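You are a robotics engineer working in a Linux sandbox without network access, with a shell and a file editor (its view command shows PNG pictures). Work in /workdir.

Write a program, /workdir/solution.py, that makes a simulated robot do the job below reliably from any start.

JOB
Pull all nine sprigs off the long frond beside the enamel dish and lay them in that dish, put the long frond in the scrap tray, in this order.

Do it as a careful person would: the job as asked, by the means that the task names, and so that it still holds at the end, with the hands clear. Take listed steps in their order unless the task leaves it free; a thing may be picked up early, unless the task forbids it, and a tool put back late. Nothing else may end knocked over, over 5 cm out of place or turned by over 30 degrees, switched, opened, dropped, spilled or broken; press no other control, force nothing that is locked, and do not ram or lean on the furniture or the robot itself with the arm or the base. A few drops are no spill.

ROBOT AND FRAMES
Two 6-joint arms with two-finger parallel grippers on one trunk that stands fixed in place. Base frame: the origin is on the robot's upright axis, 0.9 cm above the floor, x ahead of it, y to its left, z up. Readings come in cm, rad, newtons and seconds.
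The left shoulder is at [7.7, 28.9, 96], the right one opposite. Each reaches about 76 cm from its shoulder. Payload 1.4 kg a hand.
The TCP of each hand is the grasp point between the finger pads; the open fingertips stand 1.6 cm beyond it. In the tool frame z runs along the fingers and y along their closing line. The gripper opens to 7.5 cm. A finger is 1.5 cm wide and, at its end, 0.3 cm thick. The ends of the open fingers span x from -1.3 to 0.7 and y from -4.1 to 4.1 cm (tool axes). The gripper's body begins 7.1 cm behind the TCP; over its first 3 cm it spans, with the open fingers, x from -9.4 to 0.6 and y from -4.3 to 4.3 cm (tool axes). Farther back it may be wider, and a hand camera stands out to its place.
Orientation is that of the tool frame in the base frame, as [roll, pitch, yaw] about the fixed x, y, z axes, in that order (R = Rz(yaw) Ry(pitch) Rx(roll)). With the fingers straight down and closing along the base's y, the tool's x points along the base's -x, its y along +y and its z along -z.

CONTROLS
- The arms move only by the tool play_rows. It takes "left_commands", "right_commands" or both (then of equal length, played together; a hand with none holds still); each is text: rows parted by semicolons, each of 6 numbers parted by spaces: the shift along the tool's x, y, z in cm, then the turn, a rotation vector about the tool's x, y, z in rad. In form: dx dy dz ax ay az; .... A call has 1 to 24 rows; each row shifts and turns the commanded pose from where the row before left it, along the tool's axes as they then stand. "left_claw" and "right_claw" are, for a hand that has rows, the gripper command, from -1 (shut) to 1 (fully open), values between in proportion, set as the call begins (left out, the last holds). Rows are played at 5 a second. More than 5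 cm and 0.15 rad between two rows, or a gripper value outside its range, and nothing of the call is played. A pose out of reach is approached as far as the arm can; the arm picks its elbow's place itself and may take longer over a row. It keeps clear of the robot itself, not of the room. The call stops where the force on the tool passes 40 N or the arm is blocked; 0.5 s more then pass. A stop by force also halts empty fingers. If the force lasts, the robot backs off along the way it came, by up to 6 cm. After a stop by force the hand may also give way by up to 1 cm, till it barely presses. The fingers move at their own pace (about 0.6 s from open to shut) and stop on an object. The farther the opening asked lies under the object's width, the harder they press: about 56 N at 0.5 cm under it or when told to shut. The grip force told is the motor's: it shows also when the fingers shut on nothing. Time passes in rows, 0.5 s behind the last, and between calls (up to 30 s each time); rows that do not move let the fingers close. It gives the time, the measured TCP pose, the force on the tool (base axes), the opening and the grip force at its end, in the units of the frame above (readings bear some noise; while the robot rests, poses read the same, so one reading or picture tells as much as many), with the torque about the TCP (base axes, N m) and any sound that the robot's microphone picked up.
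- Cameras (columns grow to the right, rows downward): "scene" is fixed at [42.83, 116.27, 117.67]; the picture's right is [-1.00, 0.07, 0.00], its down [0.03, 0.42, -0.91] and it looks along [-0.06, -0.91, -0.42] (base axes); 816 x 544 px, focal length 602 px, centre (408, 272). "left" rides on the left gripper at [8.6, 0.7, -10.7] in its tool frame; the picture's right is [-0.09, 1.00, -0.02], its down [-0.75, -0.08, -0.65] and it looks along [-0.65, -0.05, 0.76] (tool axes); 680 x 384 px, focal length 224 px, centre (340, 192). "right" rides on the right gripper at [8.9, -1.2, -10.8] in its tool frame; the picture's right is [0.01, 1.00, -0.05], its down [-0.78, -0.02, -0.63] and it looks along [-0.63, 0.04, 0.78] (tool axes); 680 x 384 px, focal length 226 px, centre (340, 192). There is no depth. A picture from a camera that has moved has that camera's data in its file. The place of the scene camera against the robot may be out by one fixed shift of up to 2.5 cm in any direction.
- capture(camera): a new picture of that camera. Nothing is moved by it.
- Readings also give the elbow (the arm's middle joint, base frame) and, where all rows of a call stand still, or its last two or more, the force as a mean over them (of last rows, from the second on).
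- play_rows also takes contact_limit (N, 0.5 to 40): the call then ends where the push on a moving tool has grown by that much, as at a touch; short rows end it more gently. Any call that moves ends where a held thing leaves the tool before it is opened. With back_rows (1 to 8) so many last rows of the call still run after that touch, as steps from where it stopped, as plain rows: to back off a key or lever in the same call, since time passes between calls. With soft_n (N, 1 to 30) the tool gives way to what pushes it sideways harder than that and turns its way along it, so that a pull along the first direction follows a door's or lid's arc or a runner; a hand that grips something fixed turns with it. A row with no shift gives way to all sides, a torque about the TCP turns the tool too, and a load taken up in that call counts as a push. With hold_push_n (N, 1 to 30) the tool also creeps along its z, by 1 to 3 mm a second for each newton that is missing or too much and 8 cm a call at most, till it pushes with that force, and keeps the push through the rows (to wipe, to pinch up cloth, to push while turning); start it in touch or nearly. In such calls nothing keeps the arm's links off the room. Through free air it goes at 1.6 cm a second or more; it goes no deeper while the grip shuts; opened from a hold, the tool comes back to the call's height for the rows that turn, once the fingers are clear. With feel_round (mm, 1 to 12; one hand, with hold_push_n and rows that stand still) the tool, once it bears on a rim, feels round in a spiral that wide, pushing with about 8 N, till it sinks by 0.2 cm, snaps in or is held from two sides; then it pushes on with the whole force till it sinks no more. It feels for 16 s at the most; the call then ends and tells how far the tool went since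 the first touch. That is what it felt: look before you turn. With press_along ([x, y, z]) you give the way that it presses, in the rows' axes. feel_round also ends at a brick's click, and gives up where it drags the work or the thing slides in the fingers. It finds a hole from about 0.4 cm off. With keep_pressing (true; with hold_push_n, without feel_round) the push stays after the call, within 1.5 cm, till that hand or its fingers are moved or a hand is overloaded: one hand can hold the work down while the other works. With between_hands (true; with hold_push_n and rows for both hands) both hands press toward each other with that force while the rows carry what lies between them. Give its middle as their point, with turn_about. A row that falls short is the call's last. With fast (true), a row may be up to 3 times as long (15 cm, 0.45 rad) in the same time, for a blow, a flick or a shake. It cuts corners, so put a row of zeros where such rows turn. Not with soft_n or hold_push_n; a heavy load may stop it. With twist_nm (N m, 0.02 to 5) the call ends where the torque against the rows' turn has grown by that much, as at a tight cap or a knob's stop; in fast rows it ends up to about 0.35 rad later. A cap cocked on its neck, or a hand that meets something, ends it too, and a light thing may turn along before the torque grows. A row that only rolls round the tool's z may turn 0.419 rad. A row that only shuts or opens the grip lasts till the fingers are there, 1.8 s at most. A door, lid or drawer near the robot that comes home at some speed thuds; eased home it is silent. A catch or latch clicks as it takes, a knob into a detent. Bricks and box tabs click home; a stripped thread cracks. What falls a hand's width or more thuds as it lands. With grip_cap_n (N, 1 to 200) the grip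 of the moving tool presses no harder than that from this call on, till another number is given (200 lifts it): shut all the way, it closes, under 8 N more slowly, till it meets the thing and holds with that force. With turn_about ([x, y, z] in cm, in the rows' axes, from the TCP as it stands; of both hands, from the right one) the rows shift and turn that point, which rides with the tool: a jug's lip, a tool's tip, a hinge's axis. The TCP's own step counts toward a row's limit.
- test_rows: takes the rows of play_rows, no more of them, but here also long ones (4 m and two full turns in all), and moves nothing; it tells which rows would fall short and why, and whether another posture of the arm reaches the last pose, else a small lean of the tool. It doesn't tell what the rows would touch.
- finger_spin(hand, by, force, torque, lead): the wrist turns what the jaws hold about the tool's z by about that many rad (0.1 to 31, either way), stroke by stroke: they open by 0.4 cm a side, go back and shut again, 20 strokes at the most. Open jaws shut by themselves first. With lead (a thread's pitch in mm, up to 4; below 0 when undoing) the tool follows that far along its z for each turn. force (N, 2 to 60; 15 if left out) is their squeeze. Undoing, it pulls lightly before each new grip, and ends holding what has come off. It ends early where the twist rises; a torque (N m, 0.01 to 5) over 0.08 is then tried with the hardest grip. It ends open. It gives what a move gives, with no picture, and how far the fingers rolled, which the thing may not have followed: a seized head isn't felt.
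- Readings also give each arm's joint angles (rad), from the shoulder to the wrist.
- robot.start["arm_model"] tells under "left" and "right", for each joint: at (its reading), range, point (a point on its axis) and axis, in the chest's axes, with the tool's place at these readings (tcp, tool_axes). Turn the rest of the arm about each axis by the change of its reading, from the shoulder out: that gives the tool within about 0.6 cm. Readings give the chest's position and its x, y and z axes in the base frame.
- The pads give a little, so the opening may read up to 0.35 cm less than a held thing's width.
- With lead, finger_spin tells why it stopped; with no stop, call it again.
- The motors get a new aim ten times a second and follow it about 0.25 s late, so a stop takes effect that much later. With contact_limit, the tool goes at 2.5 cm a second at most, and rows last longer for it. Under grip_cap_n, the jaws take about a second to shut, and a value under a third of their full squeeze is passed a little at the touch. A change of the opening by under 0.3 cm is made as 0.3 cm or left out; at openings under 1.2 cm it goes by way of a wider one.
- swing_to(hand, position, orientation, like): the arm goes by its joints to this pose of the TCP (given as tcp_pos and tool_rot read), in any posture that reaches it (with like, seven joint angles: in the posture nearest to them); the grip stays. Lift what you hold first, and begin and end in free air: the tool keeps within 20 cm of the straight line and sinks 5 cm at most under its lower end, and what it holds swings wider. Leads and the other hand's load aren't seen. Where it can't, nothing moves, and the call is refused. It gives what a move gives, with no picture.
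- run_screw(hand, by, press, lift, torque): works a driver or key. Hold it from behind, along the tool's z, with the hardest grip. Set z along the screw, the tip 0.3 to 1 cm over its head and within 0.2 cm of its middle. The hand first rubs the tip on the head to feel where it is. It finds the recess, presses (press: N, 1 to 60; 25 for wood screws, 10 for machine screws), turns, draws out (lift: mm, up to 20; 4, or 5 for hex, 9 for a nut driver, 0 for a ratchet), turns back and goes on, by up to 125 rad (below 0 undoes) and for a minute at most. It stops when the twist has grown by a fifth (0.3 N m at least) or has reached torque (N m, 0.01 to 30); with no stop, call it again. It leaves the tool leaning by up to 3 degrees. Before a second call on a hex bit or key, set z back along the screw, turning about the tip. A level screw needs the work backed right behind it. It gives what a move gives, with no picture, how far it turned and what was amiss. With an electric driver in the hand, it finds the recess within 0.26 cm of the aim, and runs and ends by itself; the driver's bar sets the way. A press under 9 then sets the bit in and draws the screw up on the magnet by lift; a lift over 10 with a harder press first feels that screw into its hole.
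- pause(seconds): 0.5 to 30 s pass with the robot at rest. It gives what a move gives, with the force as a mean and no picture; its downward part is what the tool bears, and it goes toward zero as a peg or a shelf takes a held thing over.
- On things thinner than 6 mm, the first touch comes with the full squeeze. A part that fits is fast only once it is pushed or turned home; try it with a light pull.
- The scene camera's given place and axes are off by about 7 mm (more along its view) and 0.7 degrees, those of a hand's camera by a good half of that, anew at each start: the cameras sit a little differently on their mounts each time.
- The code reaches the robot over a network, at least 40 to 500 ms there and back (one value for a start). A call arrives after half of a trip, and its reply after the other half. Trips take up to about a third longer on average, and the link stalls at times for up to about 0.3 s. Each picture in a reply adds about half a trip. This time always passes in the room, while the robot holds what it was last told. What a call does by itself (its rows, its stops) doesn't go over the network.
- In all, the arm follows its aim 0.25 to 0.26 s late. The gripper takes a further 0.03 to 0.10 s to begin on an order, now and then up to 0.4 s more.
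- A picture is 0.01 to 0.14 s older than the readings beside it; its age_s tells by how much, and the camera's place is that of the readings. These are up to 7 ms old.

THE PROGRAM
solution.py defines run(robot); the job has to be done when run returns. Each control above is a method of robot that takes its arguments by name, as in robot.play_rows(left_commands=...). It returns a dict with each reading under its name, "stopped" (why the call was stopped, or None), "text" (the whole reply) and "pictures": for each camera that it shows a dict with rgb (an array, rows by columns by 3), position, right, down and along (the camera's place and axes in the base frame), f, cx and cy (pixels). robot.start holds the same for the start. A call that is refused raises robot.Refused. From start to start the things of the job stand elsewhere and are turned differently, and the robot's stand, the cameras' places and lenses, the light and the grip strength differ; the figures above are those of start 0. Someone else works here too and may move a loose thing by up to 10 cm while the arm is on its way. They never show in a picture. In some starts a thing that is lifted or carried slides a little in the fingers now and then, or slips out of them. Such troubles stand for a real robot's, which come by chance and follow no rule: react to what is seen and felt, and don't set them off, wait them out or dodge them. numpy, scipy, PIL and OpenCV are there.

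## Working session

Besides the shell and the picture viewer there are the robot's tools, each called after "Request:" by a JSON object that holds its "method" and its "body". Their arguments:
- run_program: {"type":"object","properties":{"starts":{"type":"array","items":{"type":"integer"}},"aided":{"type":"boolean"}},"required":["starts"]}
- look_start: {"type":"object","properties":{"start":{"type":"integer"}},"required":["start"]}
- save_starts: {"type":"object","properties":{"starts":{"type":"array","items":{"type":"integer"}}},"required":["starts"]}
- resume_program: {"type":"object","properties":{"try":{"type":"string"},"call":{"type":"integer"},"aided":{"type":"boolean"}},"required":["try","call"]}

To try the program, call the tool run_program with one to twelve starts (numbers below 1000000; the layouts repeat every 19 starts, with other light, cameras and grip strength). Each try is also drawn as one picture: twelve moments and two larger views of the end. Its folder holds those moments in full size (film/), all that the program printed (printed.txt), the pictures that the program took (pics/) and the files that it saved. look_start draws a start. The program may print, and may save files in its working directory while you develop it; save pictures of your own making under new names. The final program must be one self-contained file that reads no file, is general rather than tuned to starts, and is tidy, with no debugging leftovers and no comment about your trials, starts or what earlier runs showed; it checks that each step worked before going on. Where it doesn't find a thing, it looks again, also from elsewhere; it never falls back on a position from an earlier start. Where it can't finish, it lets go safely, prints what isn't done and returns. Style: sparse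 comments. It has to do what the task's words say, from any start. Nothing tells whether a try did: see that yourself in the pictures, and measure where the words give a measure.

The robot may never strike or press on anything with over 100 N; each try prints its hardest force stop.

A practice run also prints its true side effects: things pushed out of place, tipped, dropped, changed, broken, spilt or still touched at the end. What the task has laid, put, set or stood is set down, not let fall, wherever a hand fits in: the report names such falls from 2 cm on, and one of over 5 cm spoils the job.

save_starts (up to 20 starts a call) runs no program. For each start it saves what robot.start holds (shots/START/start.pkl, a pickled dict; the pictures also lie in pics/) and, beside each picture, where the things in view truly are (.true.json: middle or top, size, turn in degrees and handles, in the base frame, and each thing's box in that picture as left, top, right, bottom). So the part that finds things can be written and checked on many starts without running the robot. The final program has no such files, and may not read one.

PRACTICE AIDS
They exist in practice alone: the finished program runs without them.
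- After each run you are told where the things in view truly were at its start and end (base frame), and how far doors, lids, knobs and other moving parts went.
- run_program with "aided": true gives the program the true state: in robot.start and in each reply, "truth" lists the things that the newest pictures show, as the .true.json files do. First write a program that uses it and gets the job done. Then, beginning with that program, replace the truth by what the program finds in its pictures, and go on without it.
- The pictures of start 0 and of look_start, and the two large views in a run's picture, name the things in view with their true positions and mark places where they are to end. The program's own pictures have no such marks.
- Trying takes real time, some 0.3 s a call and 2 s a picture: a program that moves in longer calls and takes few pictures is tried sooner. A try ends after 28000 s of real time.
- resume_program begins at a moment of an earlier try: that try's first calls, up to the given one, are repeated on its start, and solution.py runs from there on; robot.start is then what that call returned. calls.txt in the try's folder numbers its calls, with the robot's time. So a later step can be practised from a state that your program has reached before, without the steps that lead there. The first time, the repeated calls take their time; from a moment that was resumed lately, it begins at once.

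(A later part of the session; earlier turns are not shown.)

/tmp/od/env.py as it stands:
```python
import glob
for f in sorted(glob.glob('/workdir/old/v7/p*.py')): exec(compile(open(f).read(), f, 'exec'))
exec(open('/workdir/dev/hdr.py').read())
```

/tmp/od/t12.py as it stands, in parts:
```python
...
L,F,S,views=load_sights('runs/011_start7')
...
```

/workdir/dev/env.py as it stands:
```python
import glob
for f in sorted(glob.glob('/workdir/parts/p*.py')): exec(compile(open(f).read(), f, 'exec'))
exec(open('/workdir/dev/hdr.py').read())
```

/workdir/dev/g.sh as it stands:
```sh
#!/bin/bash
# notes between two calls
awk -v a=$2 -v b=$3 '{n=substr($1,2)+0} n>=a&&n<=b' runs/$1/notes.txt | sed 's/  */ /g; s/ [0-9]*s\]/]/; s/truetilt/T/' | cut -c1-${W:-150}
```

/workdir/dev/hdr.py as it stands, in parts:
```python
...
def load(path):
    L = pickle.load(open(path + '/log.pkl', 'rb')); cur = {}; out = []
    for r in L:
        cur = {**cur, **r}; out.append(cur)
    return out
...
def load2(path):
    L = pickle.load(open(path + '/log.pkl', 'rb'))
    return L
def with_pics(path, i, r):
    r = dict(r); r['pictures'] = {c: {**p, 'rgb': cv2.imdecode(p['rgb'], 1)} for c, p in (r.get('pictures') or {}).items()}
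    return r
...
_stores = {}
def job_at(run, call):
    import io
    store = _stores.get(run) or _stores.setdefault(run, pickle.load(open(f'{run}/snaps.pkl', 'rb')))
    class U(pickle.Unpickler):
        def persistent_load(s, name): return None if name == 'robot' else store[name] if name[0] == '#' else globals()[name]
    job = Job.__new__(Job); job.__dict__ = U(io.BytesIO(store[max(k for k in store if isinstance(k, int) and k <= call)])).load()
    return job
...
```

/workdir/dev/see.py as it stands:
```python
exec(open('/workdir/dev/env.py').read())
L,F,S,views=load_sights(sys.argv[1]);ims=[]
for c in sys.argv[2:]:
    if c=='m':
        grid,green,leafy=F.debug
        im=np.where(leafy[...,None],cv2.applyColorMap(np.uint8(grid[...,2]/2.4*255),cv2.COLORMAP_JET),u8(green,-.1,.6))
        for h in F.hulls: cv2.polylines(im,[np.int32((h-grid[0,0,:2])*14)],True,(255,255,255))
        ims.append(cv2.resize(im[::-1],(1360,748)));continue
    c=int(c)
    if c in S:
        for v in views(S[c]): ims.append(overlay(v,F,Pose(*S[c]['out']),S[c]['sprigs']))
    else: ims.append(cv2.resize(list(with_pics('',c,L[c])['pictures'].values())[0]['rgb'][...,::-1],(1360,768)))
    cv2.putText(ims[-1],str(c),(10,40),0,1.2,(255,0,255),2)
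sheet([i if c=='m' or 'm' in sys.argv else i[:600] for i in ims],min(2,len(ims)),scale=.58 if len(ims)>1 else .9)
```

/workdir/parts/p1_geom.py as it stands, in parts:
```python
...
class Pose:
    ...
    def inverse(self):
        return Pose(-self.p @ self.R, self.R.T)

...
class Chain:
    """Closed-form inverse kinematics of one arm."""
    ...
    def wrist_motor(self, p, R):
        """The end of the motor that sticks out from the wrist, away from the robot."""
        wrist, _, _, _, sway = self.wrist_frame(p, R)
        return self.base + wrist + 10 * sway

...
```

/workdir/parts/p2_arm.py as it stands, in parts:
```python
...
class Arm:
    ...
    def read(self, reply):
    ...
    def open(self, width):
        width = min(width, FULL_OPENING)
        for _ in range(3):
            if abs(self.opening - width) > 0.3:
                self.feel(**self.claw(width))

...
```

```bash
cd /workdir; cat > dev/t96.py <<'EOF'
exec(open('/workdir/dev/env.py').read())
import os
def note(*a): pass
for run in sorted(glob.glob('runs/0[4-9]*/snaps.pkl')):
    run=os.path.dirname(run); L=load2(run)
    hits=[i for i,r in enumerate(L) if 'leant on' in r.get('text','')]
    for i in hits[:1]+hits[3::3]:
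        job=job_at(run,i); line=[l for l in L[i]['text'].splitlines() if 'leant' in l][0]
        arm=job.right if 'right' in line else job.left; arm.read(L[i])
        ch=Chain(with_pics('',0,L[0]),arm.side)
        m=ch.wrist_motor(arm.reading.p,arm.reading.R)
        print(run,i,line,m,job.site.strip.inverse(m) if getattr(job,'site',None) and job.site.strip else '')
    _stores.clear()
EOF
python3 dev/t96.py; grep -n "bowl\|basin" dev/mock.py | head -20
```

```text
runs/072_start167 403 the right forearm leant on something, up to 13 N [ 60.42 -21.44  90.52] [-38.75 -14.15  14.88]
runs/072_start167 411 the right forearm leant on something, up to 10 N [ 59.69 -19.9   91.33] [-37.1  -13.71  15.69]
runs/072_start167 419 the right forearm leant on something, up to 5 N [ 59.75 -18.33  92.06] [-35.57 -14.05  16.42]
runs/072_start167 424 the right forearm leant on something, up to 7 N [ 59.94 -18.3   92.02] [-35.57 -14.24  16.38]
14:        s.bowls={'bowl':(np.array([4,-27.5,6.5]),[31.6,31,11.1],0),**pickle.load(open('/workdir/dev/bowls.pkl','rb'))[n%19]};s.frond=fr;s.z=fr.p[2];s.holds={};s.loose={};s.carry={};s.t=0;s.calls=0;s.pics=0;s.step='';s.steps=[];s.seen={};s.faults=faults;s.rng=np.random.default_rng(n)
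30:        for c,size,_ in s.bowls.values(): s.flag('motor '+side,max(np.linalg.norm((m-c)[:2])-size[0]/2,m[2]-3.5-c[2]-size[2]/2),1)
31:        for name,q in (('bowl '+side,P(H.points)),('bowl frond',pts)):
```

```bash
cd /workdir; cat dev/mock.py | cut -c1-330; python3 - <<'EOF'
import pickle
B=pickle.load(open('/workdir/dev/bowls.pkl','rb'))
for k in sorted(B): print(k,{n:(list(map(float,v[0])),v[1]) for n,v in B[k].items()})
EOF
```

```text
# logic-level mock: true perception, kinematic grasping, clearance checks
exec(open('/workdir/dev/t12.py').read())
import traceback,functools,os
STATE={};VERB=[False]
def truth_error(*a,**k): return ''
def note(*a):
    if VERB[0] or str(a[0]).split()[0] in('SETBACK','FAILED','ATTACHED','STRAY'): print('   ',W.step,*[round(float(x),2) if isinstance(x,float) else x for x in a])
    if a[0]=='==': W.step=a[1];W.steps.append(a[1])
class World:
    class Refused(Exception): pass
    def __init__(s,n,faults):
        s.start=pickle.load(open(f'shots/{n}/start.pkl','rb'));s.start.setdefault('text','')
        l,r,s.site,fr=layout(n);s.arm={'left':l,'right':r};s.pose={k:a.reading for k,a in s.arm.items()};s.w={'left':7.5,'right':7.5}
        s.bowls={'bowl':(np.array([4,-27.5,6.5]),[31.6,31,11.1],0),**pickle.load(open('/workdir/dev/bowls.pkl','rb'))[n%19]};s.frond=fr;s.z=fr.p[2];s.holds={};s.loose={};s.carry={};s.t=0;s.calls=0;s.pics=0;s.step='';s.steps=[];s.seen={};s.faults=faults;s.rng=np.random.default_rng(n)
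    att=property(lambda s:[i for i in range(9) if i not in s.loose])
    def flag(s,what,v,lim):
        k=(s.step,what)
        if v<lim-float(os.environ.get('D',.9)) and '-f' in sys.argv: print('FLAG',k,len(s.att),round(v,1),*[(n,s.site.strip.inverse(P.p).round(1),round(np.degrees(hand_yaw(P))),P.R[:,2].round(2)) for n,P in s.pose.items()])
        if v<lim: s.seen[k]=min(s.seen.get(k,9),round(float(v),2))
    def drop(s):
        p=s.site.resting_pose(s.frond);s.frond=p
    def check(s,side):
        P=s.pose[side];H=HandShape(s.w[side]);o='left' if side=='right' else 'right';HO=HandShape(s.w[o])
        s.flag('reach '+side,s.arm[side].chain.slack(P.p,P.R),-.02)
        s.flag('hands',min(H.distance(P,s.pose[o](HO.points)),HO.distance(s.pose[o],P(H.points))),2)
        s.flag('bench '+side,P(H.points)[:,2].min()-s.z,-.5)
        rims=np.vstack([v.pose(v.edge) for v in(s.site.dish,s.site.tray)]);s.flag('rim '+side,min(H.distance(P,rims),np.linalg.norm(rims-P(FINGERTIP),axis=1).min()),.3)
        pts=s.frond(F.outline(s.att)[::8]+.5*UP)
        m=s.site.strip.inverse(s.arm[side].chain.wrist_motor(P.p,P.R))
        for c,size,_ in s.bowls.values(): s.flag('motor '+side,max(np.linalg.norm((m-c)[:2])-size[0]/2,m[2]-3.5-c[2]-size[2]/2),1)
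        for name,q in (('bowl '+side,P(H.points)),('bowl frond',pts)):
            a,b,c=s.site.strip.inverse(q).T;s.flag(name,np.where((a>-25)&(c<14),b+np.interp(c,(4,9),(14,11)),9).min(),-.5)
        for k in s.pose:
            if k not in s.holds: 
                h=HandShape(s.w[k]);h.low,h.high=h.low[2:],h.high[2:];s.flag('frond-'+k,h.distance(s.pose[k],pts),1.2)
        if s.holds and side=='right' and 'left' in s.carry and s.carry['left'][0] in s.loose:
            s.flag('frond-finger',min(np.linalg.norm((pts-s.pose['left']([0,y*2.2,0]))[:,:2],axis=1).min() for y in(-1,1)),2.0)
        for y in(-1,1):
            q=P([.7,y*s.w[side]/2,1.6]);d=s.site.dish.pose.inverse(q)
            if abs(s.site.dish.edge_distance(d)+.3)<.9: s.flag('tip-rim '+side,d[2]-2.9,1.2)
        if s.holds: s.flag('front',-s.site.strip.inverse(s.frond([[15,0,0]]+[F.leaves[i].mean(0) for i in s.att]))[:,1].max(),-11)
        if s.holds: s.flag('frond-rim',np.linalg.norm(pts[:,None]-rims,axis=2).min(),1.2)
    def play_rows(s,grip_cap_n=None,**kw):
        side='left' if 'left_commands' in kw else 'right';text='';stop=None;s.calls+=1;s.t+=.7
        for f in list(s.faults):
            if f(s,side): s.faults.remove(f)
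        for row in np.array([r.split() for r in kw[side+'_commands'].split(';')],float):
            assert np.linalg.norm(row[:3])<=5 and np.linalg.norm(row[3:])<=.15,row
            s.cmd=getattr(s,'cmd',dict(s.pose));P=s.cmd[side]=s.cmd[side]@Pose(row[:3],rot(row[3:]));s.t+=.2
            low=P([[-1.3,0,1.6],[.7,0,1.6]])[:,2].min();floor=s.z+.4*any(v.edge_distance(v.pose.inverse(P.p))<0 for v in(s.site.dish,s.site.tray))
            P=s.pose[side]=P.shifted(max(floor-low,0)*UP)
            if side in s.holds:
                if len(s.holds)>1: s.flag('tug',-np.abs(row).max(),-.01)
                s.frond=P@s.holds[side]
            if side in s.carry:
                i,h=s.carry[side]
                if i not in s.loose and row.any(): text='heard: pop'
                if row.any(): s.loose[i]=P@h
            s.check(side)
        if side+'_claw' in kw:
            w=(kw[side+'_claw']+1)*3.75;P=s.pose[side];tip=s.frond.inverse(P(FINGERTIP))
            s.jaw=getattr(s,'jaw',{});s.jaw[side]=w
            if w>s.w[side]:
                s.w[side]=w
                if s.holds.pop(side,None) and not s.holds: s.flag('fall',s.z-s.frond(STEM_MIDDLE)[2],-2.4);s.drop()
                if side in s.carry: s.let(side)
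            elif side not in s.holds and side not in s.carry:
                s.w[side]=w
                d=[np.linalg.norm(s.loose.get(i,s.frond)(F.leaves[i].mean(0))-P(FINGERTIP)) for i in range(9)];i=int(np.argmin(d))
                if w==0 and abs(tip[1])<1 and -2.5<tip[2]<1 and 0<tip[0]<33: s.holds[side]=P.inverse@s.frond;s.w[side]=.45
                elif d[i]<2.8 and grip_cap_n and 3.5<w<4.3: s.carry[side]=(i,P.inverse@s.loose.get(i,s.frond))
        out={'stopped':stop,'text':text}
        for k,P in s.pose.items(): out.update({k+'_tcp_pos':P.p,k+'_tool_rot':Rotation.from_matrix(P.R).as_euler('xyz'),k+'_gripper_width':s.w[k],k+'_contact_force':[0,0,0],k+'_gripper_force':4*(k in s.holds or k in s.carry)})
        return out
    def let(s,side):
        i,_=s.carry.pop(side)
        if i in s.loose: s.loose[i]=Pose.level(lifted(s.loose[i].p[:2],s.z),s.loose[i].yaw)
    def capture(s,camera): s.pics+=1;return {'pictures':{camera:None}}
class MView:
    leaf=None;light=1
    def __init__(s,arm): s.tool=arm.pose;s.camera=arm.pose@arm.mount;s.wrist_axes=np.eye(3)
    def unhidden(s,x): return x
    def count_as_hand(s,*a): pass
    def sample(s,image,grid):
        from scipy.spatial import cKDTree
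        if image is not None: return 1-s.sample(None,grid)
        if not W.loose: return np.zeros(grid.shape[:2])
        P=np.vstack([p(F.leaves[i]) for i,p in W.loose.items()]);return np.float32(cKDTree(P[:,:2]).query(grid[...,:2],distance_upper_bound=.1)[0]<.1)
Arm.view=lambda s,p:MView(s);Arm.calibrate=lambda s,v:v
true_of=lambda v:(W.site.dish if isinstance(v,Dish) else W.site.tray).pose
Vessel.find=lambda s,*a:true_of(s);Vessel.fit=lambda s,*a:true_of(s);Dish.mark_clutter=lambda *a:None
def spot_frond(view,near,sprigs,yaw=None): note('spot',near,W.frond(STEM_MIDDLE));return W.frond if np.linalg.norm(W.frond(STEM_MIDDLE)-near)<20 else None
def _init(s,v,r): s.leaves,s.hulls,s.skew,s.pose=F.leaves,F.hulls,np.zeros(3),W.frond
Frond.__init__=_init;Frond.last=[np.zeros(6)]
Frond.track=lambda s,v,pose,*a:(W.frond,1.) if np.linalg.norm(pose(STEM_MIDDLE)-W.frond(STEM_MIDDLE))<3 else (pose,.3)
Frond.leafiness=lambda s,v,p:np.array([.7*(i not in W.loose) for i in range(9)])
def when(step,count,calls,act):
    st={'n':0}
    def f(s,side):
        if s.step==step and s.steps.count(step)==count:
            st['n']+=1
            if st['n']>calls: act(s);return True
    return f
def slip(s):
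    for k in s.holds: s.w[k]=0
    s.holds.clear();s.drop()
def slip_sprig(s):
    for k in list(s.carry): s.let(k);s.w[k]=s.jaw[k]
def nudge(what,d):
    def act(s):
        if what=='frond': s.frond=s.frond.shifted(lifted(d))
        else: getattr(s.site,what).pose=getattr(s.site,what).pose.shifted(lifted(d))
    return act
def shed(i):
    def act(s): s.loose[i]=Pose.level(lifted(s.frond.p[:2],s.z),s.frond.yaw)
    return act
FAULTS=dict(none=lambda:[],nudge=lambda:[when('pick_up_frond',1,1,nudge('frond',[-5,-4])),when('lay',1,3,nudge('dish',[-4,4])),when('scrap_stem',1,3,nudge('tray',[2,9]))],
  slip=lambda:[when('pluck',1,1,slip),when('pluck',9,7,slip),when('lay',3,1,slip_sprig),when('scrap_stem',1,3,slip)],
  shed=lambda:[when('pluck',1,0,shed(1)),when('pluck',1,1,shed(8)),when('take_stem_over',1,0,slip)])
args=sys.argv[1:];VERB[0]='-v' in args
for n in [int(a) for a in args[1:] if a[0]!='-']:
    W=World(n,FAULTS[args[0]]());t0=time.time()
    try: run(W)
    except Exception: print(traceback.format_exc()[-450:]);break
    D=W.site.dish;T=W.site.tray
    print(n,'in dish',sum(D.edge_distance(D.pose.inverse(p(F.leaves[i]))).max()<0 for i,p in W.loose.items()),'stem',T.edge_distance(T.pose.inverse(W.frond([[0,0,0],[33,0,0]]))).max().round(1),'regrips',W.steps.count('take_butt_back'),f"{W.t:.0f}s {W.calls} calls {W.pics} pics cpu {time.time()-t0:.0f}",*[f"{a}/{b}:{v}" for (a,b)
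0 {'basin': ([-22.7, -39.4, 7.4], [38.8, 38.2, 12.8]), 'bowl': ([13.7, -31.3, 6.6], [31.6, 31.1, 11.1])}
1 {'basin': ([-25.4, -35.8, 7.4], [38.8, 38.2, 12.8]), 'bowl': ([13.2, -28.3, 6.5], [31.6, 31.1, 11.1])}
2 {'basin': ([-29.7, -34.7, 7.4], [38.8, 38.2, 12.8])}
3 {'basin': ([-28.4, -37.5, 7.4], [38.8, 38.2, 12.8]), 'bowl': ([12.3, -27.2, 6.5], [31.6, 31.1, 11.1])}
4 {'basin': ([-28.8, -36.0, 7.4], [38.8, 38.2, 12.8]), 'bowl': ([10.0, -30.0, 6.6], [31.6, 31.1, 11.1])}
5 {'basin': ([-25.6, -39.8, 7.4], [38.8, 38.2, 12.8]), 'bowl': ([14.3, -27.3, 6.5], [31.6, 31.1, 11.1])}
6 {'basin': ([-27.3, -37.4, 7.4], [38.8, 38.2, 12.8]), 'bowl': ([7.8, -31.9, 6.6], [31.6, 31.1, 11.1])}
7 {'basin': ([-25.7, -35.4, 7.4], [38.8, 38.2, 12.8])}
8 {'basin': ([-32.0, -37.1, 7.4], [38.8, 38.2, 12.8])}
9 {'basin': ([-29.2, -36.6, 7.4], [38.8, 38.2, 12.8])}
10 {'basin': ([-27.5, -35.9, 7.4], [38.8, 38.2, 12.8]), 'bowl': ([8.7, -27.7, 6.5], [31.6, 31.1, 11.1])}
11 {'basin': ([-26.1, -43.5, 7.4], [38.8, 38.2, 12.8]), 'bowl': ([9.0, -30.8, 6.6], [31.6, 31.1, 11.1])}
12 {'basin': ([-22.1, -39.9, 7.4], [38.8, 38.2, 12.8]), 'bowl': ([13.6, -29.5, 6.6], [31.6, 31.1, 11.1])}
13 {'basin': ([-21.4, -38.5, 7.4], [38.8, 38.2, 12.8]), 'bowl': ([12.9, -28.4, 6.5], [31.6, 31.1, 11.1])}
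14 {'basin': ([-29.7, -38.6, 7.4], [38.8, 38.2, 12.8]), 'bowl': ([8.6, -28.7, 6.6], [31.6, 31.1, 11.1])}
15 {'basin': ([-30.1, -30.8, 7.4], [38.8, 38.2, 12.8])}
16 {'basin': ([-28.1, -34.1, 7.4], [38.8, 38.2, 12.8]), 'bowl': ([8.3, -29.8, 6.6], [31.6, 31.1, 11.1])}
17 {'basin': ([-30.8, -35.5, 7.4], [38.8, 38.2, 12.8])}
18 {'basin': ([-33.1, -36.4, 7.4], [38.8, 38.2, 12.8]), 'bowl': ([8.5, -30.6, 6.6], [31.6, 31.1, 11.1])}
```

```bash
cd /workdir; W=190 bash dev/g.sh 072_start163 535 610; cat dev/t80.py; python3 dev/t80.py 072_163:545:600
```

```text
[538] release [-0.03 0.16 0.23] 4.46
[542] == pluck
[544] sight 0.95 x [ 0.07 -0.01 0.13] [-13.3 0.2 -0.4] tilt [ -0.5 -13.5]
[544] plan 2 4.83
[544] MEET left [2] cost 0.57 at [-9. 4.5 4.03] 102.68 tips [16.28 -3.39 -1.24] -68.92 [-0.24 -0.15] w 5.05 7.2
[550] sight 0.97 x [ 0.04 -0.23 -0.12] [-0.8 0.7 0.1] tilt [-0.3 -1.1]
[550] line_up 3.6 [-0.03 -0.08 -0.68] [-0.5 0.7 0.3]
[554] sight 0.96 x [-0.02 0.05 -0.01] [-0.3 0.1 -0. ] tilt [-0.4 -1.5]
[554] line_up 0.0 [-0.14 -0.06 -0.01] [0. 0.2 0.2]
[565] HEARD play_rows heard: pop
[570] PULL 2 -69 5.1 4.6 4.6 1 1
[571] HEARD play_rows heard: snap
[572] HEARD play_rows heard: pop
[572] == lay
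[577] LAY [-2.99 4.83 0.58] 102.61 -0.97
[586] release [ 0.01 -0.15 0.41] 4.59
[590] == pluck
[592] sight 0.97 x [0.02 0.15 0.22] [-0.8 -0.2 0.4] tilt [ 0. -1.2]
[592] plan 1 9.6
[592] MEET left [1] cost 0.55 at [-25.5 6. 4.82] 96.68 tips [ 8.62 3.38 -0.67] -115.0 [-0.25 0. ] w 4.93 6.91
[599] sight 0.98 x [-0.43 0.12 0.06] [ 0.8 0.1 -0.2] tilt [0.3 0.9]
[599] line_up 3.6 [0.06 0.42 0.1 ] [ 0.1 -1. -0.5]
[604] sight 0.96 x [ 0.06 0.02 -0.04] [ 0.2 -0. -0. ] tilt [0.3 1.1]
[604] line_up 0.0 [-0.06 -0.03 0.06] [-0. -0.3 -0. ]
[609] SHORT stopped in row 1 (left hand): the held thing left the tool; the commanded pose is now the measured one
exec(open('/workdir/dev/env.py').read())
for spec in sys.argv[1:]:
    run,a,b=spec.split(':');L=load2('runs/'+run.replace('_','_start'));o=[]
    for w,g in itertools.groupby(range(int(a),int(b)),key=lambda i:(round(L[i].get('left_gripper_width',0),1),round(L[i].get('left_tcp_pos',[0]*3)[2]))):
        g=list(g)
        o.append(f"{g[0]}:{w[0]}z{w[1]}={np.median([L[i]['left_gripper_force'] for i in g]):.1f}"+''.join('!'+l[7:] for i in g for l in L[i]['text'].splitlines() if l.startswith('heard')) if w[0] else 'look')
    print(run,*o)
072_163 545:7.5z87=0.0 549:7.5z85=0.0 look 551:7.5z84=0.1 552:7.5z81=0.1 553:7.5z80=0.1 look 555:5.7z80=0.1 556:5.4z80=0.1 557:5.1z80=0.1 558:4.9z80=0.2 559:4.6z80=1.3!pop!snap!pop look 580:4.6z80=1.3 581:4.6z78=0.9 587:6.7z78=0.1 588:6.7z81=0.1 589:7.5z81=0.0 590:7.5z85=0.0 591:7.5z98=0.1 look 593:7.5z89=0.1 594:6.9z88=0.0 597:6.9z85=0.0 look
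```

```bash
cd /workdir; python3 - <<'EOF'
import pickle
L=pickle.load(open('/workdir/runs/072_start163/log.pkl','rb'))
for i in (553,564,565,570,571,572,573):
    r=L[i]
    print(i,r['t'],list(r['call'][1])[0],len(list(r['call'][1].values())[0].split(';')),r['left_tcp_pos'],r['left_tool_rot'],r['left_contact_force'],r['left_gripper_force'],'|',r['right_tcp_pos'],r['right_tool_rot'],r['right_contact_force'],r['right_gripper_width'])
for i in (571,572): print(L[i]['text'][:600]); print(L[i]['call'])
EOF
W=190 bash dev/g.sh 072_start163 600 790 | grep -v "line_up\|stem \["; grep -l "snap" runs/*/notes.txt; grep -c "pop" runs/072_start163/notes.txt; python3 dev/see.py runs/072_start163 544 554 579 592
```

```text
553 751.8 left_commands 1 [47.31, 20.55, 80.38] [-2.96, 0.29, -2.52] [-0.5, 0.5, 0.7] 0.1 | [47.53, 4.89, 81.15] [3.103, -0.847, 1.824] [-0.9, -0.1, 0.0] 0.43
564 764.5 left_commands 1 [47.28, 20.53, 80.18] [-2.958, 0.29, -2.521] [-1.0, 0.5, -1.1] 1.6 | [47.52, 4.89, 81.15] [3.103, -0.847, 1.824] [-0.3, -1.0, -0.4] 0.43
565 766.6 left_commands 6 [47.32, 20.33, 79.81] [-2.761, 0.279, -2.465] [2.7, -0.1, -0.8] 1.8 | [47.53, 4.9, 81.03] [3.101, -0.837, 1.826] [-1.3, -0.5, 0.0] 0.43
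570 771.6 left_commands 1 [47.3, 20.4, 79.77] [-2.761, 0.281, -2.464] [1.0, 0.4, -0.2] 1.5 | [47.53, 4.89, 81.03] [3.101, -0.837, 1.826] [0.0, -1.3, -0.4] 0.43
571 774.0 left_commands 8 [48.47, 21.35, 80.03] [-3.107, 0.257, -2.56] [-1.9, -0.7, -0.8] 0.7 | [47.92, 5.05, 81.35] [3.091, -0.84, 1.825] [0.6, 0.7, 0.3] 0.43
572 778.4 right_commands 18 [48.53, 21.64, 80.04] [-3.121, 0.272, -2.561] [-1.1, 0.5, 0.5] 1.0 | [51.05, -26.37, 81.56] [3.136, -0.848, 1.593] [-0.3, 0.0, -1.3] 0.43
573 779.4 left_commands 1 [48.53, 21.65, 80.04] [-3.121, 0.272, -2.561] [-0.6, -0.8, -0.2] 0.5 | [51.04, -26.31, 81.55] [3.136, -0.85, 1.593] [-1.5, -0.1, -0.3] 0.43
t: 774.0
left_tcp_pos: [48.47, 21.35, 80.03]
left_tool_rot: [-3.107, 0.257, -2.56]
left_contact_force: [-1.9, -0.7, -0.8]
left_torque: [-0.08, -0.02, -0.02]
left_gripper_width: 4.59
left_gripper_force: 0.7
left_joint angles: [0.19, 0.703, 0.0, 1.59, 0.639, 1.724, 0.75]
left_elbow: [24.7, 26.41, 116.08]
right_tcp_pos: [47.92, 5.05, 81.35]
right_tool_rot: [3.091, -0.84, 1.825]
right_contact_force: [0.6, 0.7, 0.3]
right_torque: [0.11, -0.01, -0.14]
right_gripper_width: 0.43
right_gripper_force: 51.9
right_joint angles: [0.419, 1.079, 0.0, 1.236, 0.574, 0.759, 1.868]
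right_elbow: [29.1, -19.7, 108
('play_rows', {'left_commands': '-0.77139 0.16287 0.16941 -0.00050 -0.00011 0.00028; -0.77133 0.16301 0.16958 -0.00050 -0.00011 0.00028; -0.77126 0.16314 0.16974 -0.00050 -0.00011 0.00028; -0.00148 -0.00196 -0.00485 -0.06906 0.00177 0.01891; -0.00151 -0.00159 -0.00497 -0.06902 0.00113 0.01910; -0.00153 -0.00121 -0.00507 -0.06899 0.00049 0.01925; -0.00155 -0.00083 -0.00514 -0.06896 -0.00016 0.01935; -0.00156 -0.00044 -0.00519 -0.06894 -0.00082 0.01940'})
t: 778.4
left_tcp_pos: [48.53, 21.64, 80.04]
left_tool_rot: [-3.121, 0.272, -2.561]
left_contact_force: [-1.1, 0.5, 0.5]
left_torque: [-0.04, 0.01, -0.02]
left_gripper_width: 4.59
left_gripper_force: 1.0
left_joint angles: [0.192, 0.703, 0.0, 1.59, 0.637, 1.744, 0.75]
left_elbow: [24.7, 26.41, 116.08]
right_tcp_pos: [51.05, -26.37, 81.56]
right_tool_rot: [3.136, -0.848, 1.593]
right_contact_force: [-0.3, 0.0, -1.3]
right_torque: [-0.01, 0.0, -0.02]
right_gripper_width: 0.43
right_gripper_force: 52.4
right_joint angles: [-0.255, 1.145, 0.0, 1.098, 1.192, 0.763, 1.171]
right_elbow: [31.19, -36.5
('play_rows', {'right_commands': '-0.92563 0.00527 -1.38837 0.02196 0.00625 -0.00586; -0.91686 -0.03067 -1.39385 0.02202 0.00609 -0.00579; -1.01846 -0.26251 -1.17249 -0.00871 -0.00009 0.00774; -1.02053 -0.24440 -1.17460 -0.00871 -0.00009 0.00774; -1.02280 -0.22916 -1.17694 -0.00651 -0.00010 0.00586; -1.02422 -0.21549 -1.17828 -0.00651 -0.00010 0.00586; -1.02577 -0.20378 -1.17978 -0.00502 -0.00009 0.00459; -1.02680 -0.19314 -1.18068 -0.00502 -0.00009 0.00459; -1.02791 -0.18389 -1.18169 -0.00397 -0.00008 0.00370; -1.02867 -0.17539 -1.18233 -0.00397 -0.00008 0.00370; -1.02950 -0.16792 -1.18304 -0.00321 -0.00006 0.00304; -1.03007 -0.16099 -1.18350 -0.00320 -0.00006 0.00304; -1.03070 -0.15483 -1.18403 -0.00264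 -0.00004 0.00255; -1.03113 -0.14908 -1.18439 -0.00264 -0.00004 0.00255; -1.54729 -0.17820 -1.77720 -0.03122 0.00009 0.02738; -1.55068 -0.08023 -1.78136 -0.03122 0.00009 0.02738; -1.55138 0.01788 -1.78247 -0.03122 0.00009 0.02738; -1.54938 0.11596 -1.78052 -0.03122 0.00009 0.02738'})
[604] sight 0.96 x [ 0.06 0.02 -0.04] [ 0.2 -0. -0. ] tilt [0.3 1.1]
[609] SHORT stopped in row 1 (left hand): the held thing left the tool; the commanded pose is now the measured one
[617] SHORT stopped in row 1 (left hand): the held thing left the tool; the commanded pose is now the measured one
[635] HEARD play_rows heard: pop
[640] PULL 1 -115 4.9 4.54 4.56 3 1
[642] == lay
[650] LAY [-7.28 -0.94 0.57] -72.41 -0.97
[659] release [ 0.16 -0.13 0.1 ] 4.56
[663] == pluck
[665] sight 0.96 x [ 0.36 -0.18 -0.1 ] [-1.1 0.1 -0. ] tilt [ 0. -0.7]
[665] plan 0 9.0
[665] MEET left [0] cost 3.39 at [-10.5 4.5 4.86] 108.68 tips [ 9.33 -3.9 -0.58] 135.0 [-0.25 0. ] w 4.85 6.01
[672] sight 0.92 x [ 0.01 0.12 -0.07] [-0.4 -0.4 -0.3] tilt [0.6 0.2]
[677] sight 0.89 x [ 0.3 -0.18 -0.08] [-0.5 -0.6 -0.7] tilt [ 1.1 -0.3]
[681] sight 0.89 x [ 0.22 0.01 -0.01] [-0.7 -0.7 -0.9] tilt [ 1.8 -0.9]
[685] sight 0.89 x [-0.01 0.03 -0.02] [-0.2 -0.2 -0.1] tilt [ 2. -1.2]
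[690] SHORT stopped in row 1 (left hand): the held thing left the tool; the commanded pose is now the measured one
[698] SHORT stopped in row 1 (left hand): the held thing left the tool; the commanded pose is now the measured one
[710] HEARD play_rows heard: pop
[715] PULL 0 135 4.8 4.32 4.32 2 1
[717] == lay
[722] LAY [-9.52 3.2 0.65] -12.59 -0.97
[731] release [ 0.64 -0.23 1.11] 4.33
[735] == gather
[737] sight 0.97 x [0. 0. 0.] [0. 0. 0.] tilt [-0.4 0.3]
[737] strays? 0.0 0.0 False
[737] == take_stem_over
[737] MEET left [] cost 0.4 at [-33. 3. 4.45] 90.68 tips [16.5 -0.18 -0.6 ] 178.26 [-0.29 0.2 ] w 0.6 2.4
[742] sight 0.97 x [0. 0. 0.] [0. 0. 0.] tilt [-0.9 0.5]
[744] sight 1.0 x [0. 0. 0.] [0. 0. 0.] tilt [-0.9 0.6]
[746] sight 1.0 x [0. 0. 0.] [0. 0. 0.] tilt [-0.9 0.6]
[751] sight 1.0 x [0. 0. 0.] [0. 0. 0.] tilt [-0.9 0.6]
[753] width 0.58
[757] == scrap_stem
[764] tray stem 
[773] touched True 0.73
[773] stem 
[776] == locate_frond
[778] spot 0.8 [53.81 66.62 75.6 ] -86.84
[780] sight 1.0 x [0. 0. 0.] [0. 0. 0.] tilt [-0. -0.]
[780] sight 1.0 x [0. 0. 0.] [0. 0. 0.] tilt [-0. -0.]
[780] located in tray frame [ 16.94 -0.22 0.44 -16.06 -0.77 0.44] tray 
[780] cpu 89.59
runs/013_start16/notes.txt
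runs/046_start142/notes.txt
runs/060_start148/notes.txt
runs/061_start141/notes.txt
runs/061_start149/notes.txt
runs/072_start163/notes.txt
10
```

View /workdir/v/a.png

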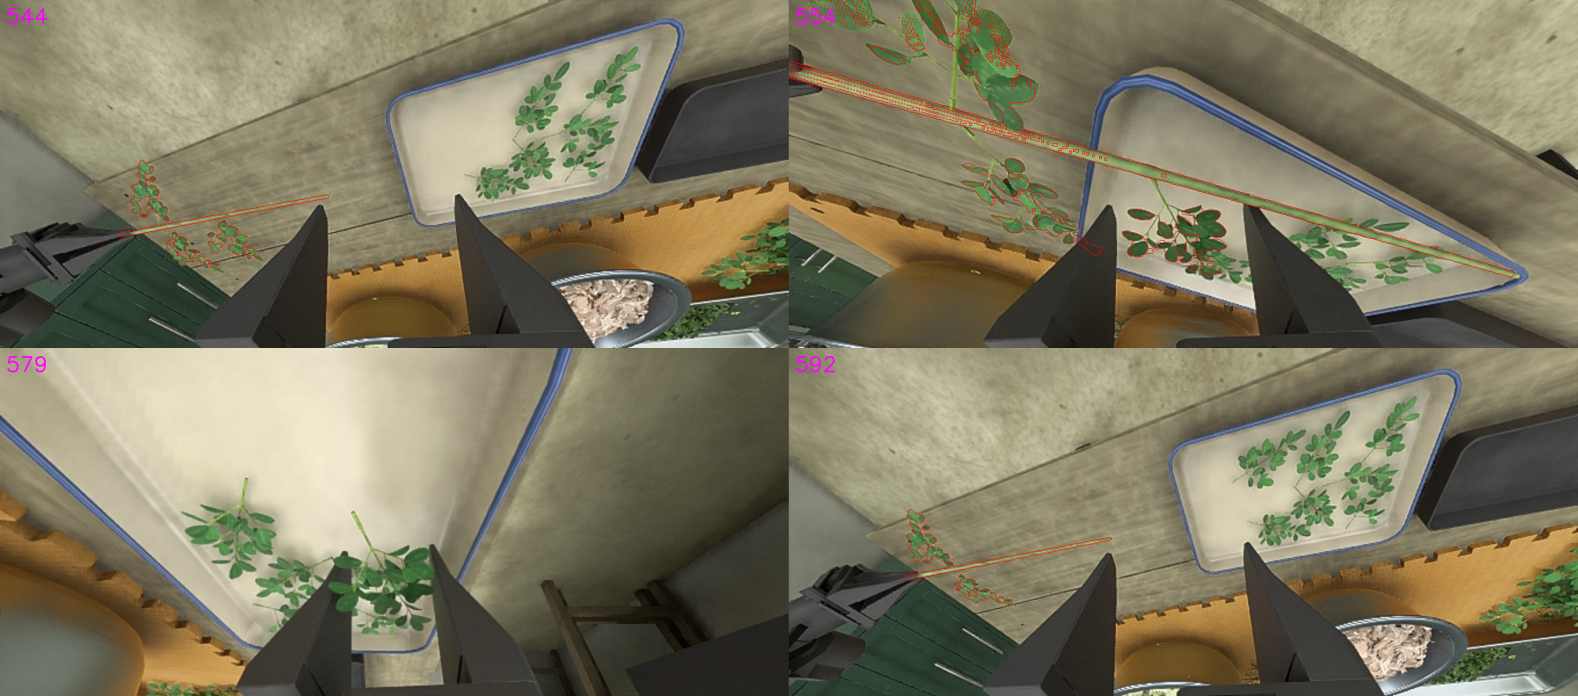

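```bash
cd /workdir; for r in 013_start16 046_start142 060_start148 061_start141 061_start149 072_start163; do echo "== $r $(grep -c 'pop' runs/$r/notes.txt)"; grep "HEARD\|PULL\|FORCE" runs/$r/notes.txt | grep -B3 -A3 snap | cut -c1-110; done; grep -h "heard:" runs/*/notes.txt | sed 's/.*heard://' | sort | uniq -c; grep FORCE runs/072*/notes.txt
```

```text
== 013_start16 1
[12 18s]      HEARD right heard: pop
[14 20s]      HEARD right heard: snap
== 046_start142 4
[219 313s]    PULL 5 -110 4.5 None 3.77 0 0
[238 340s]    PULL 5 -110 4.5 None 3.81 0 0
[260 361s]      HEARD play_rows heard: pop, pop, pop
[262 363s]      HEARD play_rows heard: snap
== 060_start148 10
[404 489s]      HEARD play_rows heard: pop
[407 491s]    PULL 2 -69 5.2 4.56 4.56 1 1
[437 528s]      HEARD play_rows heard: pop
[441 531s]      HEARD play_rows heard: snap
[448 536s]    PULL 1 -99 5.2 4.51 4.51 0 1
[450 542s]      HEARD play_rows heard: pop
[497 596s]      HEARD play_rows heard: pop
== 061_start141 10
[208 299s]      HEARD play_rows heard: pop
[211 302s]    PULL 5 -110 4.7 3.93 3.93 2 1
[241 346s]      HEARD play_rows heard: pop
[242 347s]      HEARD play_rows heard: snap
[252 357s]    PULL 4 -70 5.3 4.36 4.36 0 1
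[254 363s]      HEARD play_rows heard: pop
[343 489s]      HEARD play_rows heard: pop
== 061_start149 9
[262 376s]    PULL 4 -75 5.3 4.26 4.26 2 1
[295 428s]      HEARD play_rows heard: pop
[298 430s]    PULL 3 -110 4.8 4.2 4.2 0 1
[299 432s]      HEARD play_rows heard: snap
[300 437s]      HEARD play_rows heard: pop
[334 486s]      HEARD play_rows heard: pop
[337 489s]    PULL 2 -69 5.1 4.65 4.64 1 1
== 072_start163 10
[521 699s]    PULL 3 -110 4.8 4.46 4.46 4 1
[565 767s]      HEARD play_rows heard: pop
[570 772s]    PULL 2 -69 5.1 4.6 4.6 1 1
[571 774s]      HEARD play_rows heard: snap
[572 778s]      HEARD play_rows heard: pop
[635 862s]      HEARD play_rows heard: pop
[640 866s]    PULL 1 -115 4.9 4.54 4.56 3 1
    818  pop
      4  pop, pop
      1  pop, pop, pop
     23  pop, thud
      1  pop, thud, thud, thud, thud
      6  snap
     15  thud
      1  thud, thud, thud
```

```bash
cd /workdir; python3 - <<'EOF'
import json,glob,collections
names=collections.Counter()
for f in glob.glob('shots/*/pics/*.true.json'):
    d=json.load(open(f)); d=d if isinstance(d,list) else d.get('things',d)
    for t in d:
        names[t['name']]+=1
        if f.startswith(('shots/11/','shots/30/')) and 'scene' in f: print(f[:9],{k:v for k,v in t.items() if k!='box'})
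print(names)
EOF
```

```text
shots/11/ {'name': 'enamel dish', 'centre': [51.4, 29.6, 76.5], 'size': [29.0, 20.0, 3.0], 'yaw': 93.0, 'tilt': 0, 'foot_top_z': [75.0, 78.0]}
shots/11/ {'name': 'leafy sprig', 'centre': [61.7, -18.7, 75.9], 'size': [6.1, 8.1, 1.8], 'yaw': 110.0, 'tilt': 0, 'foot_top_z': [75.0, 76.8]}
shots/11/ {'name': 'leafy sprig', 'centre': [53.4, -22.2, 75.9], 'size': [5.5, 8.4, 1.8], 'yaw': 110.0, 'tilt': 0, 'foot_top_z': [75.0, 76.8]}
shots/11/ {'name': 'leafy sprig', 'centre': [58.6, -11.8, 75.9], 'size': [5.6, 7.2, 1.8], 'yaw': 110.0, 'tilt': 0, 'foot_top_z': [75.0, 76.8]}
shots/11/ {'name': 'leafy sprig', 'centre': [51.0, -14.9, 75.9], 'size': [5.1, 8.1, 1.8], 'yaw': 110.0, 'tilt': 0, 'foot_top_z': [75.0, 76.8]}
shots/11/ {'name': 'leafy sprig', 'centre': [55.6, -4.7, 75.9], 'size': [5.4, 6.6, 1.8], 'yaw': 110.0, 'tilt': 0, 'foot_top_z': [75.0, 76.8]}
shots/11/ {'name': 'leafy sprig', 'centre': [48.9, -6.9, 75.9], 'size': [5.7, 6.4, 1.8], 'yaw': 110.0, 'tilt': 0, 'foot_top_z': [75.0, 76.8]}
shots/11/ {'name': 'leafy sprig', 'centre': [53.3, 1.5, 75.9], 'size': [4.4, 6.5, 1.8], 'yaw': 110.0, 'tilt': 0, 'foot_top_z': [75.0, 76.8]}
shots/11/ {'name': 'leafy sprig', 'centre': [47.0, -0.1, 75.9], 'size': [5.6, 5.4, 1.8], 'yaw': 110.0, 'tilt': 0, 'foot_top_z': [75.0, 76.8]}
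shots/11/ {'name': 'leafy sprig', 'centre': [47.9, 5.6, 75.9], 'size': [6.6, 4.5, 1.8], 'yaw': 110.0, 'tilt': 0, 'foot_top_z': [75.0, 76.8]}
shots/11/ {'name': 'long frond', 'centre': [55.0, -13.4, 75.3], 'size': [33.0, 0.6, 0.6], 'yaw': 110.0, 'tilt': 0, 'foot_top_z': [75.0, 75.6]}
shots/11/ {'name': 'scrap tray', 'top': [53.1, 65.9, 75.4], 'size': [36.6, 10.6], 'yaw': 92.0}
shots/30/ {'name': 'enamel dish', 'centre': [51.4, 29.6, 76.5], 'size': [29.0, 20.0, 3.0], 'yaw': 93.0, 'tilt': 0, 'foot_top_z': [75.0, 78.0]}
shots/30/ {'name': 'leafy sprig', 'centre': [61.7, -18.7, 75.9], 'size': [6.1, 8.1, 1.8], 'yaw': 110.0, 'tilt': 0, 'foot_top_z': [75.0, 76.8]}
shots/30/ {'name': 'leafy sprig', 'centre': [53.4, -22.2, 75.9], 'size': [5.5, 8.4, 1.8], 'yaw': 110.0, 'tilt': 0, 'foot_top_z': [75.0, 76.8]}
shots/30/ {'name': 'leafy sprig', 'centre': [58.6, -11.8, 75.9], 'size': [5.6, 7.2, 1.8], 'yaw': 110.0, 'tilt': 0, 'foot_top_z': [75.0, 76.8]}
shots/30/ {'name': 'leafy sprig', 'centre': [51.0, -14.9, 75.9], 'size': [5.1, 8.1, 1.8], 'yaw': 110.0, 'tilt': 0, 'foot_top_z': [75.0, 76.8]}
shots/30/ {'name': 'leafy sprig', 'centre': [55.6, -4.7, 75.9], 'size': [5.4, 6.6, 1.8], 'yaw': 110.0, 'tilt': 0, 'foot_top_z': [75.0, 76.8]}
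shots/30/ {'name': 'leafy sprig', 'centre': [48.9, -6.9, 75.9], 'size': [5.7, 6.4, 1.8], 'yaw': 110.0, 'tilt': 0, 'foot_top_z': [75.0, 76.8]}
shots/30/ {'name': 'leafy sprig', 'centre': [53.3, 1.5, 75.9], 'size': [4.4, 6.5, 1.8], 'yaw': 110.0, 'tilt': 0, 'foot_top_z': [75.0, 76.8]}
shots/30/ {'name': 'leafy sprig', 'centre': [47.0, -0.1, 75.9], 'size': [5.6, 5.4, 1.8], 'yaw': 110.0, 'tilt': 0, 'foot_top_z': [75.0, 76.8]}
shots/30/ {'name': 'leafy sprig', 'centre': [47.9, 5.6, 75.9], 'size': [6.6, 4.5, 1.8], 'yaw': 110.0, 'tilt': 0, 'foot_top_z': [75.0, 76.8]}
shots/30/ {'name': 'long frond', 'centre': [55.0, -13.4, 75.3], 'size': [33.0, 0.6, 0.6], 'yaw': 110.0, 'tilt': 0, 'foot_top_z': [75.0, 75.6]}
shots/30/ {'name': 'scrap tray', 'top': [53.1, 65.9, 75.4], 'size': [36.6, 10.6], 'yaw': 92.0}
Counter({'leafy sprig': 1053, 'enamel dish': 117, 'long frond': 117, 'scrap tray': 117, 'steel bowl': 24})
```

View /workdir/runs/072_start163/film.png

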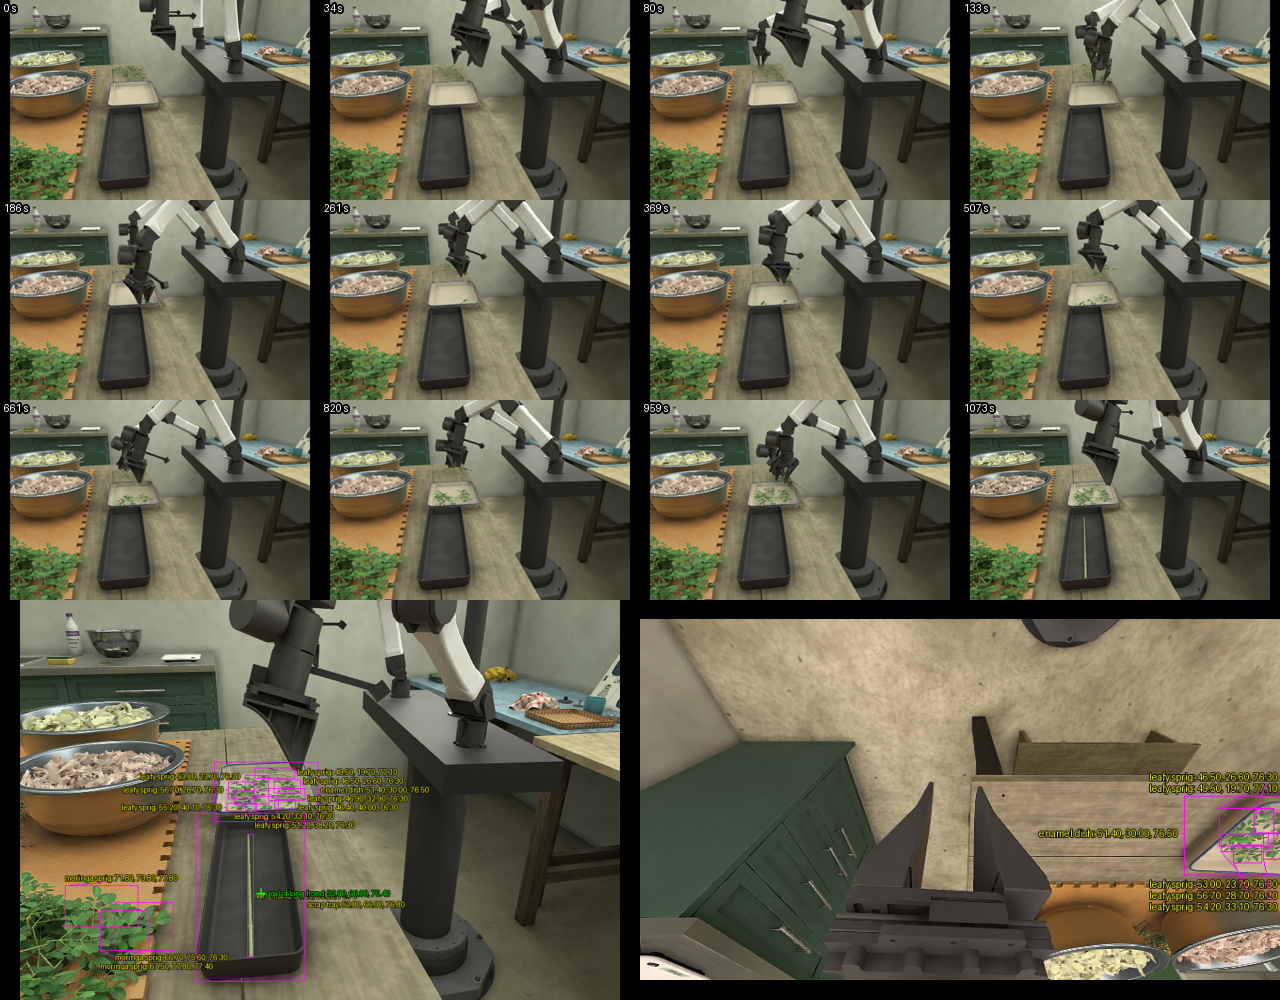

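```bash
cd /workdir; python3 dev/t80.py 072_163:60:735 | sed 's/[0-9]*:7.5z[0-9]*=0.[0-9] //g; s/look //g; s/[0-9]*:[567].[0-9]z[0-9]*=0.[01] //g'; cat > dev/t97.py <<'EOF'
import pickle,sys,re,numpy as np
for run in sys.argv[1:]:
    L=pickle.load(open(run+'/log.pkl','rb')); o=[]
    for l in open(run+'/notes.txt'):
        if 'release' in l:
            c=int(l[1:].split()[0]); dz=float(re.findall(r'\[([^\]]*)\]',l)[1].split()[2])
            F=np.array([L[i]['left_contact_force'] for i in range(c-5,c+1) if 'left_contact_force' in L[i]])
            o.append(f"{c}:{dz:.1f}/{F[0,2]:.0f},{F[1:,2].mean():.1f}")
    print(run[5:],*o)
EOF
python3 dev/t97.py runs/072*
```

```text
072_163 78:5.1z81=0.2 79:4.8z81=0.2 80:4.5z81=0.0 81:4.2z81=1.0 82:4.0z81=2.2 88:4.0z80=2.5 94:4.0z81=2.7 100:4.0z82=2.3 106:4.0z81=2.2!pop 131:4.0z80=2.4 133:4.0z81=1.8 134:4.0z80=2.2 135:4.0z77=1.6 136:4.0z78=1.9 159:5.3z81=0.2 161:4.8z80=0.1 162:4.5z80=1.1 168:4.9z80=0.1 169:4.6z80=1.1 170:4.3z80=2.0 182:4.3z81=2.2!pop 198:4.3z80=2.2 200:4.3z80=2.2 201:4.3z78=2.0 228:4.8z81=0.1 229:4.5z81=1.0 230:4.2z81=1.1 236:4.7z81=0.1 237:4.4z81=0.9 238:4.2z81=1.8 256:4.2z82=0.9 262:4.2z81=1.2!pop 283:4.2z80=0.6 284:4.2z77=1.0 310:4.7z81=0.4 311:4.4z81=0.8 312:3.9z81=4.2 313:4.2z81=0.4 318:3.9z81=1.7 324:3.9z80=2.0 330:3.9z81=2.0 336:3.9z82=1.2 342:3.9z81=1.3!pop 359:3.9z81=1.6 360:3.9z80=1.3 361:3.9z77=1.2 386:4.9z80=0.9 387:4.6z80=1.4 393:4.7z79=1.6 394:4.6z79=1.4 399:4.6z80=1.4 405:4.6z81=1.3!pop 411:4.6z79=1.3 420:4.6z81=1.1 422:4.6z80=1.4 424:4.6z77=1.6 431:6.7z81=0.2 437:2.4z90=0.1 441:2.4z93=0.0 443:2.4z84=0.0 445:2.4z84=0.1 446:2.4z81=0.1 447:2.4z80=0.1 449:0.5z80=8.1 451:0.4z80=52.0 455:0.4z82=52.2 456:0.4z81=52.3 457:0.4z80=52.1 462:0.4z80=52.5 467:0.4z80=52.0 471:3.0z80=0.0 472:3.0z87=0.0 475:3.0z98=0.1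 477:3.0z89=0.1 489:5.3z81=0.2 491:4.7z81=0.9 492:4.5z81=2.0 504:4.5z82=1.4!pop 522:4.5z81=1.1 530:4.5z80=1.0 532:4.5z80=1.7 533:4.5z78=1.1 558:4.9z80=0.2 559:4.6z80=1.3!pop!snap!pop 580:4.6z80=1.3 581:4.6z78=0.9 606:5.4z81=0.2 608:4.8z81=0.0 609:4.5z81=1.2 616:4.7z81=0.9 617:4.2z81=2.9 618:4.5z81=0.0 619:4.6z81=0.8 620:4.5z81=1.3 623:4.6z81=1.3 635:4.6z82=0.9!pop 641:4.6z81=1.3 652:4.6z80=0.9 654:4.6z77=1.0 689:4.7z81=0.3 690:4.2z81=4.4 691:4.5z81=0.8 696:4.9z81=0.1 697:4.6z81=0.0 698:4.3z81=1.6 710:4.3z82=1.6!pop 723:4.3z80=1.6 725:4.3z80=1.4 726:4.4z78=3.7 727:4.3z78=1.9 732:6.4z78=0.2 734:7.5z81=0.0
072_start156 144:0.3/0,0.2 229:0.3/0,0.4 292:0.1/0,-0.0 344:0.9/0,0.8 422:0.3/0,0.3 544:-0.0/1,0.2 606:0.5/0,0.0 673:0.2/0,0.2
072_start157 143:0.2/1,0.3 289:-0.0/0,1.5 355:0.1/-0,0.3 417:0.2/-0,0.1 477:0.2/1,0.1 582:0.3/0,0.1 650:0.1/0,0.3 713:0.3/1,0.3
072_start158 124:0.1/1,0.1 179:0.2/0,0.4 232:0.2/1,0.1 295:0.2/1,0.2 355:0.1/0,0.1 467:0.2/1,0.3 514:0.2/-0,0.5 572:0.2/1,0.4 637:0.5/2,2.4
072_start159 138:0.3/-0,0.3 193:0.0/-0,0.7 261:0.2/-0,0.1 335:0.4/0,-0.2 397:0.3/0,0.3 463:0.3/2,0.2 570:0.3/0,0.2 618:0.2/0,-0.1 684:0.3/-0,0.2
072_start160 115:0.3/0,0.1 174:0.4/-0,0.4 245:0.2/-0,0.1 308:0.3/0,0.7 372:0.1/2,0.4 484:0.2/1,0.3 533:0.3/1,0.2 595:0.2/0,0.5 652:0.4/-0,0.7
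072_start161 126:0.1/0,0.3 186:0.2/0,-0.2 244:0.5/0,0.6 299:0.3/1,0.5 361:0.3/0,0.5 416:0.1/0,-0.2 476:0.3/0,0.5 579:0.3/0,0.1 641:0.4/-0,0.2
072_start162 127:0.1/-1,-0.1 257:0.2/1,0.3 323:0.2/1,-0.1 390:0.2/0,0.3 512:0.2/1,0.4 639:0.1/1,0.2 692:0.5/0,0.6
072_start163 140:0.3/1,-0.1 206:0.4/-0,0.3 289:0.2/0,0.5 366:0.0/2,1.9 429:0.1/0,0.4 538:0.2/1,0.5 586:0.4/0,-0.1 659:0.1/1,0.3 731:1.1/2,2.0
072_start164
072_start165 141:0.3/1,-0.1 196:0.2/-0,0.5 248:0.3/0,0.4 304:0.1/1,0.4 361:0.2/1,-0.1 416:0.2/1,0.3 470:0.2/0,0.2 571:0.3/0,0.2 625:0.3/0,0.0
072_start166 108:0.2/-0,0.0 166:0.3/1,0.1 227:0.3/2,-0.0 291:0.3/0,0.4 355:0.3/-0,-0.2 418:0.2/0,0.2 467:0.3/-0,-0.1 592:0.3/1,0.4 648:0.3/0,0.2
072_start167 131:0.2/1,0.1 180:0.2/-0,0.3 245:0.1/-0,0.3 313:0.1/-0,0.2 368:0.2/0,0.4
```

```bash
cd /workdir; printf 'def run(robot):\n    robot.pause(seconds=0.5)\n    raise RuntimeError("probe only")\n' > solution.py; sed -n '1,3p;560,562p' runs/072_start163/calls.txt | cut -c1-150
```

```text
1 0.2 s capture
2 3.0 s play_rows
3 3.3 s capture
560 760.5 s play_rows
561 761.5 s play_rows
562 762.5 s play_rows
```

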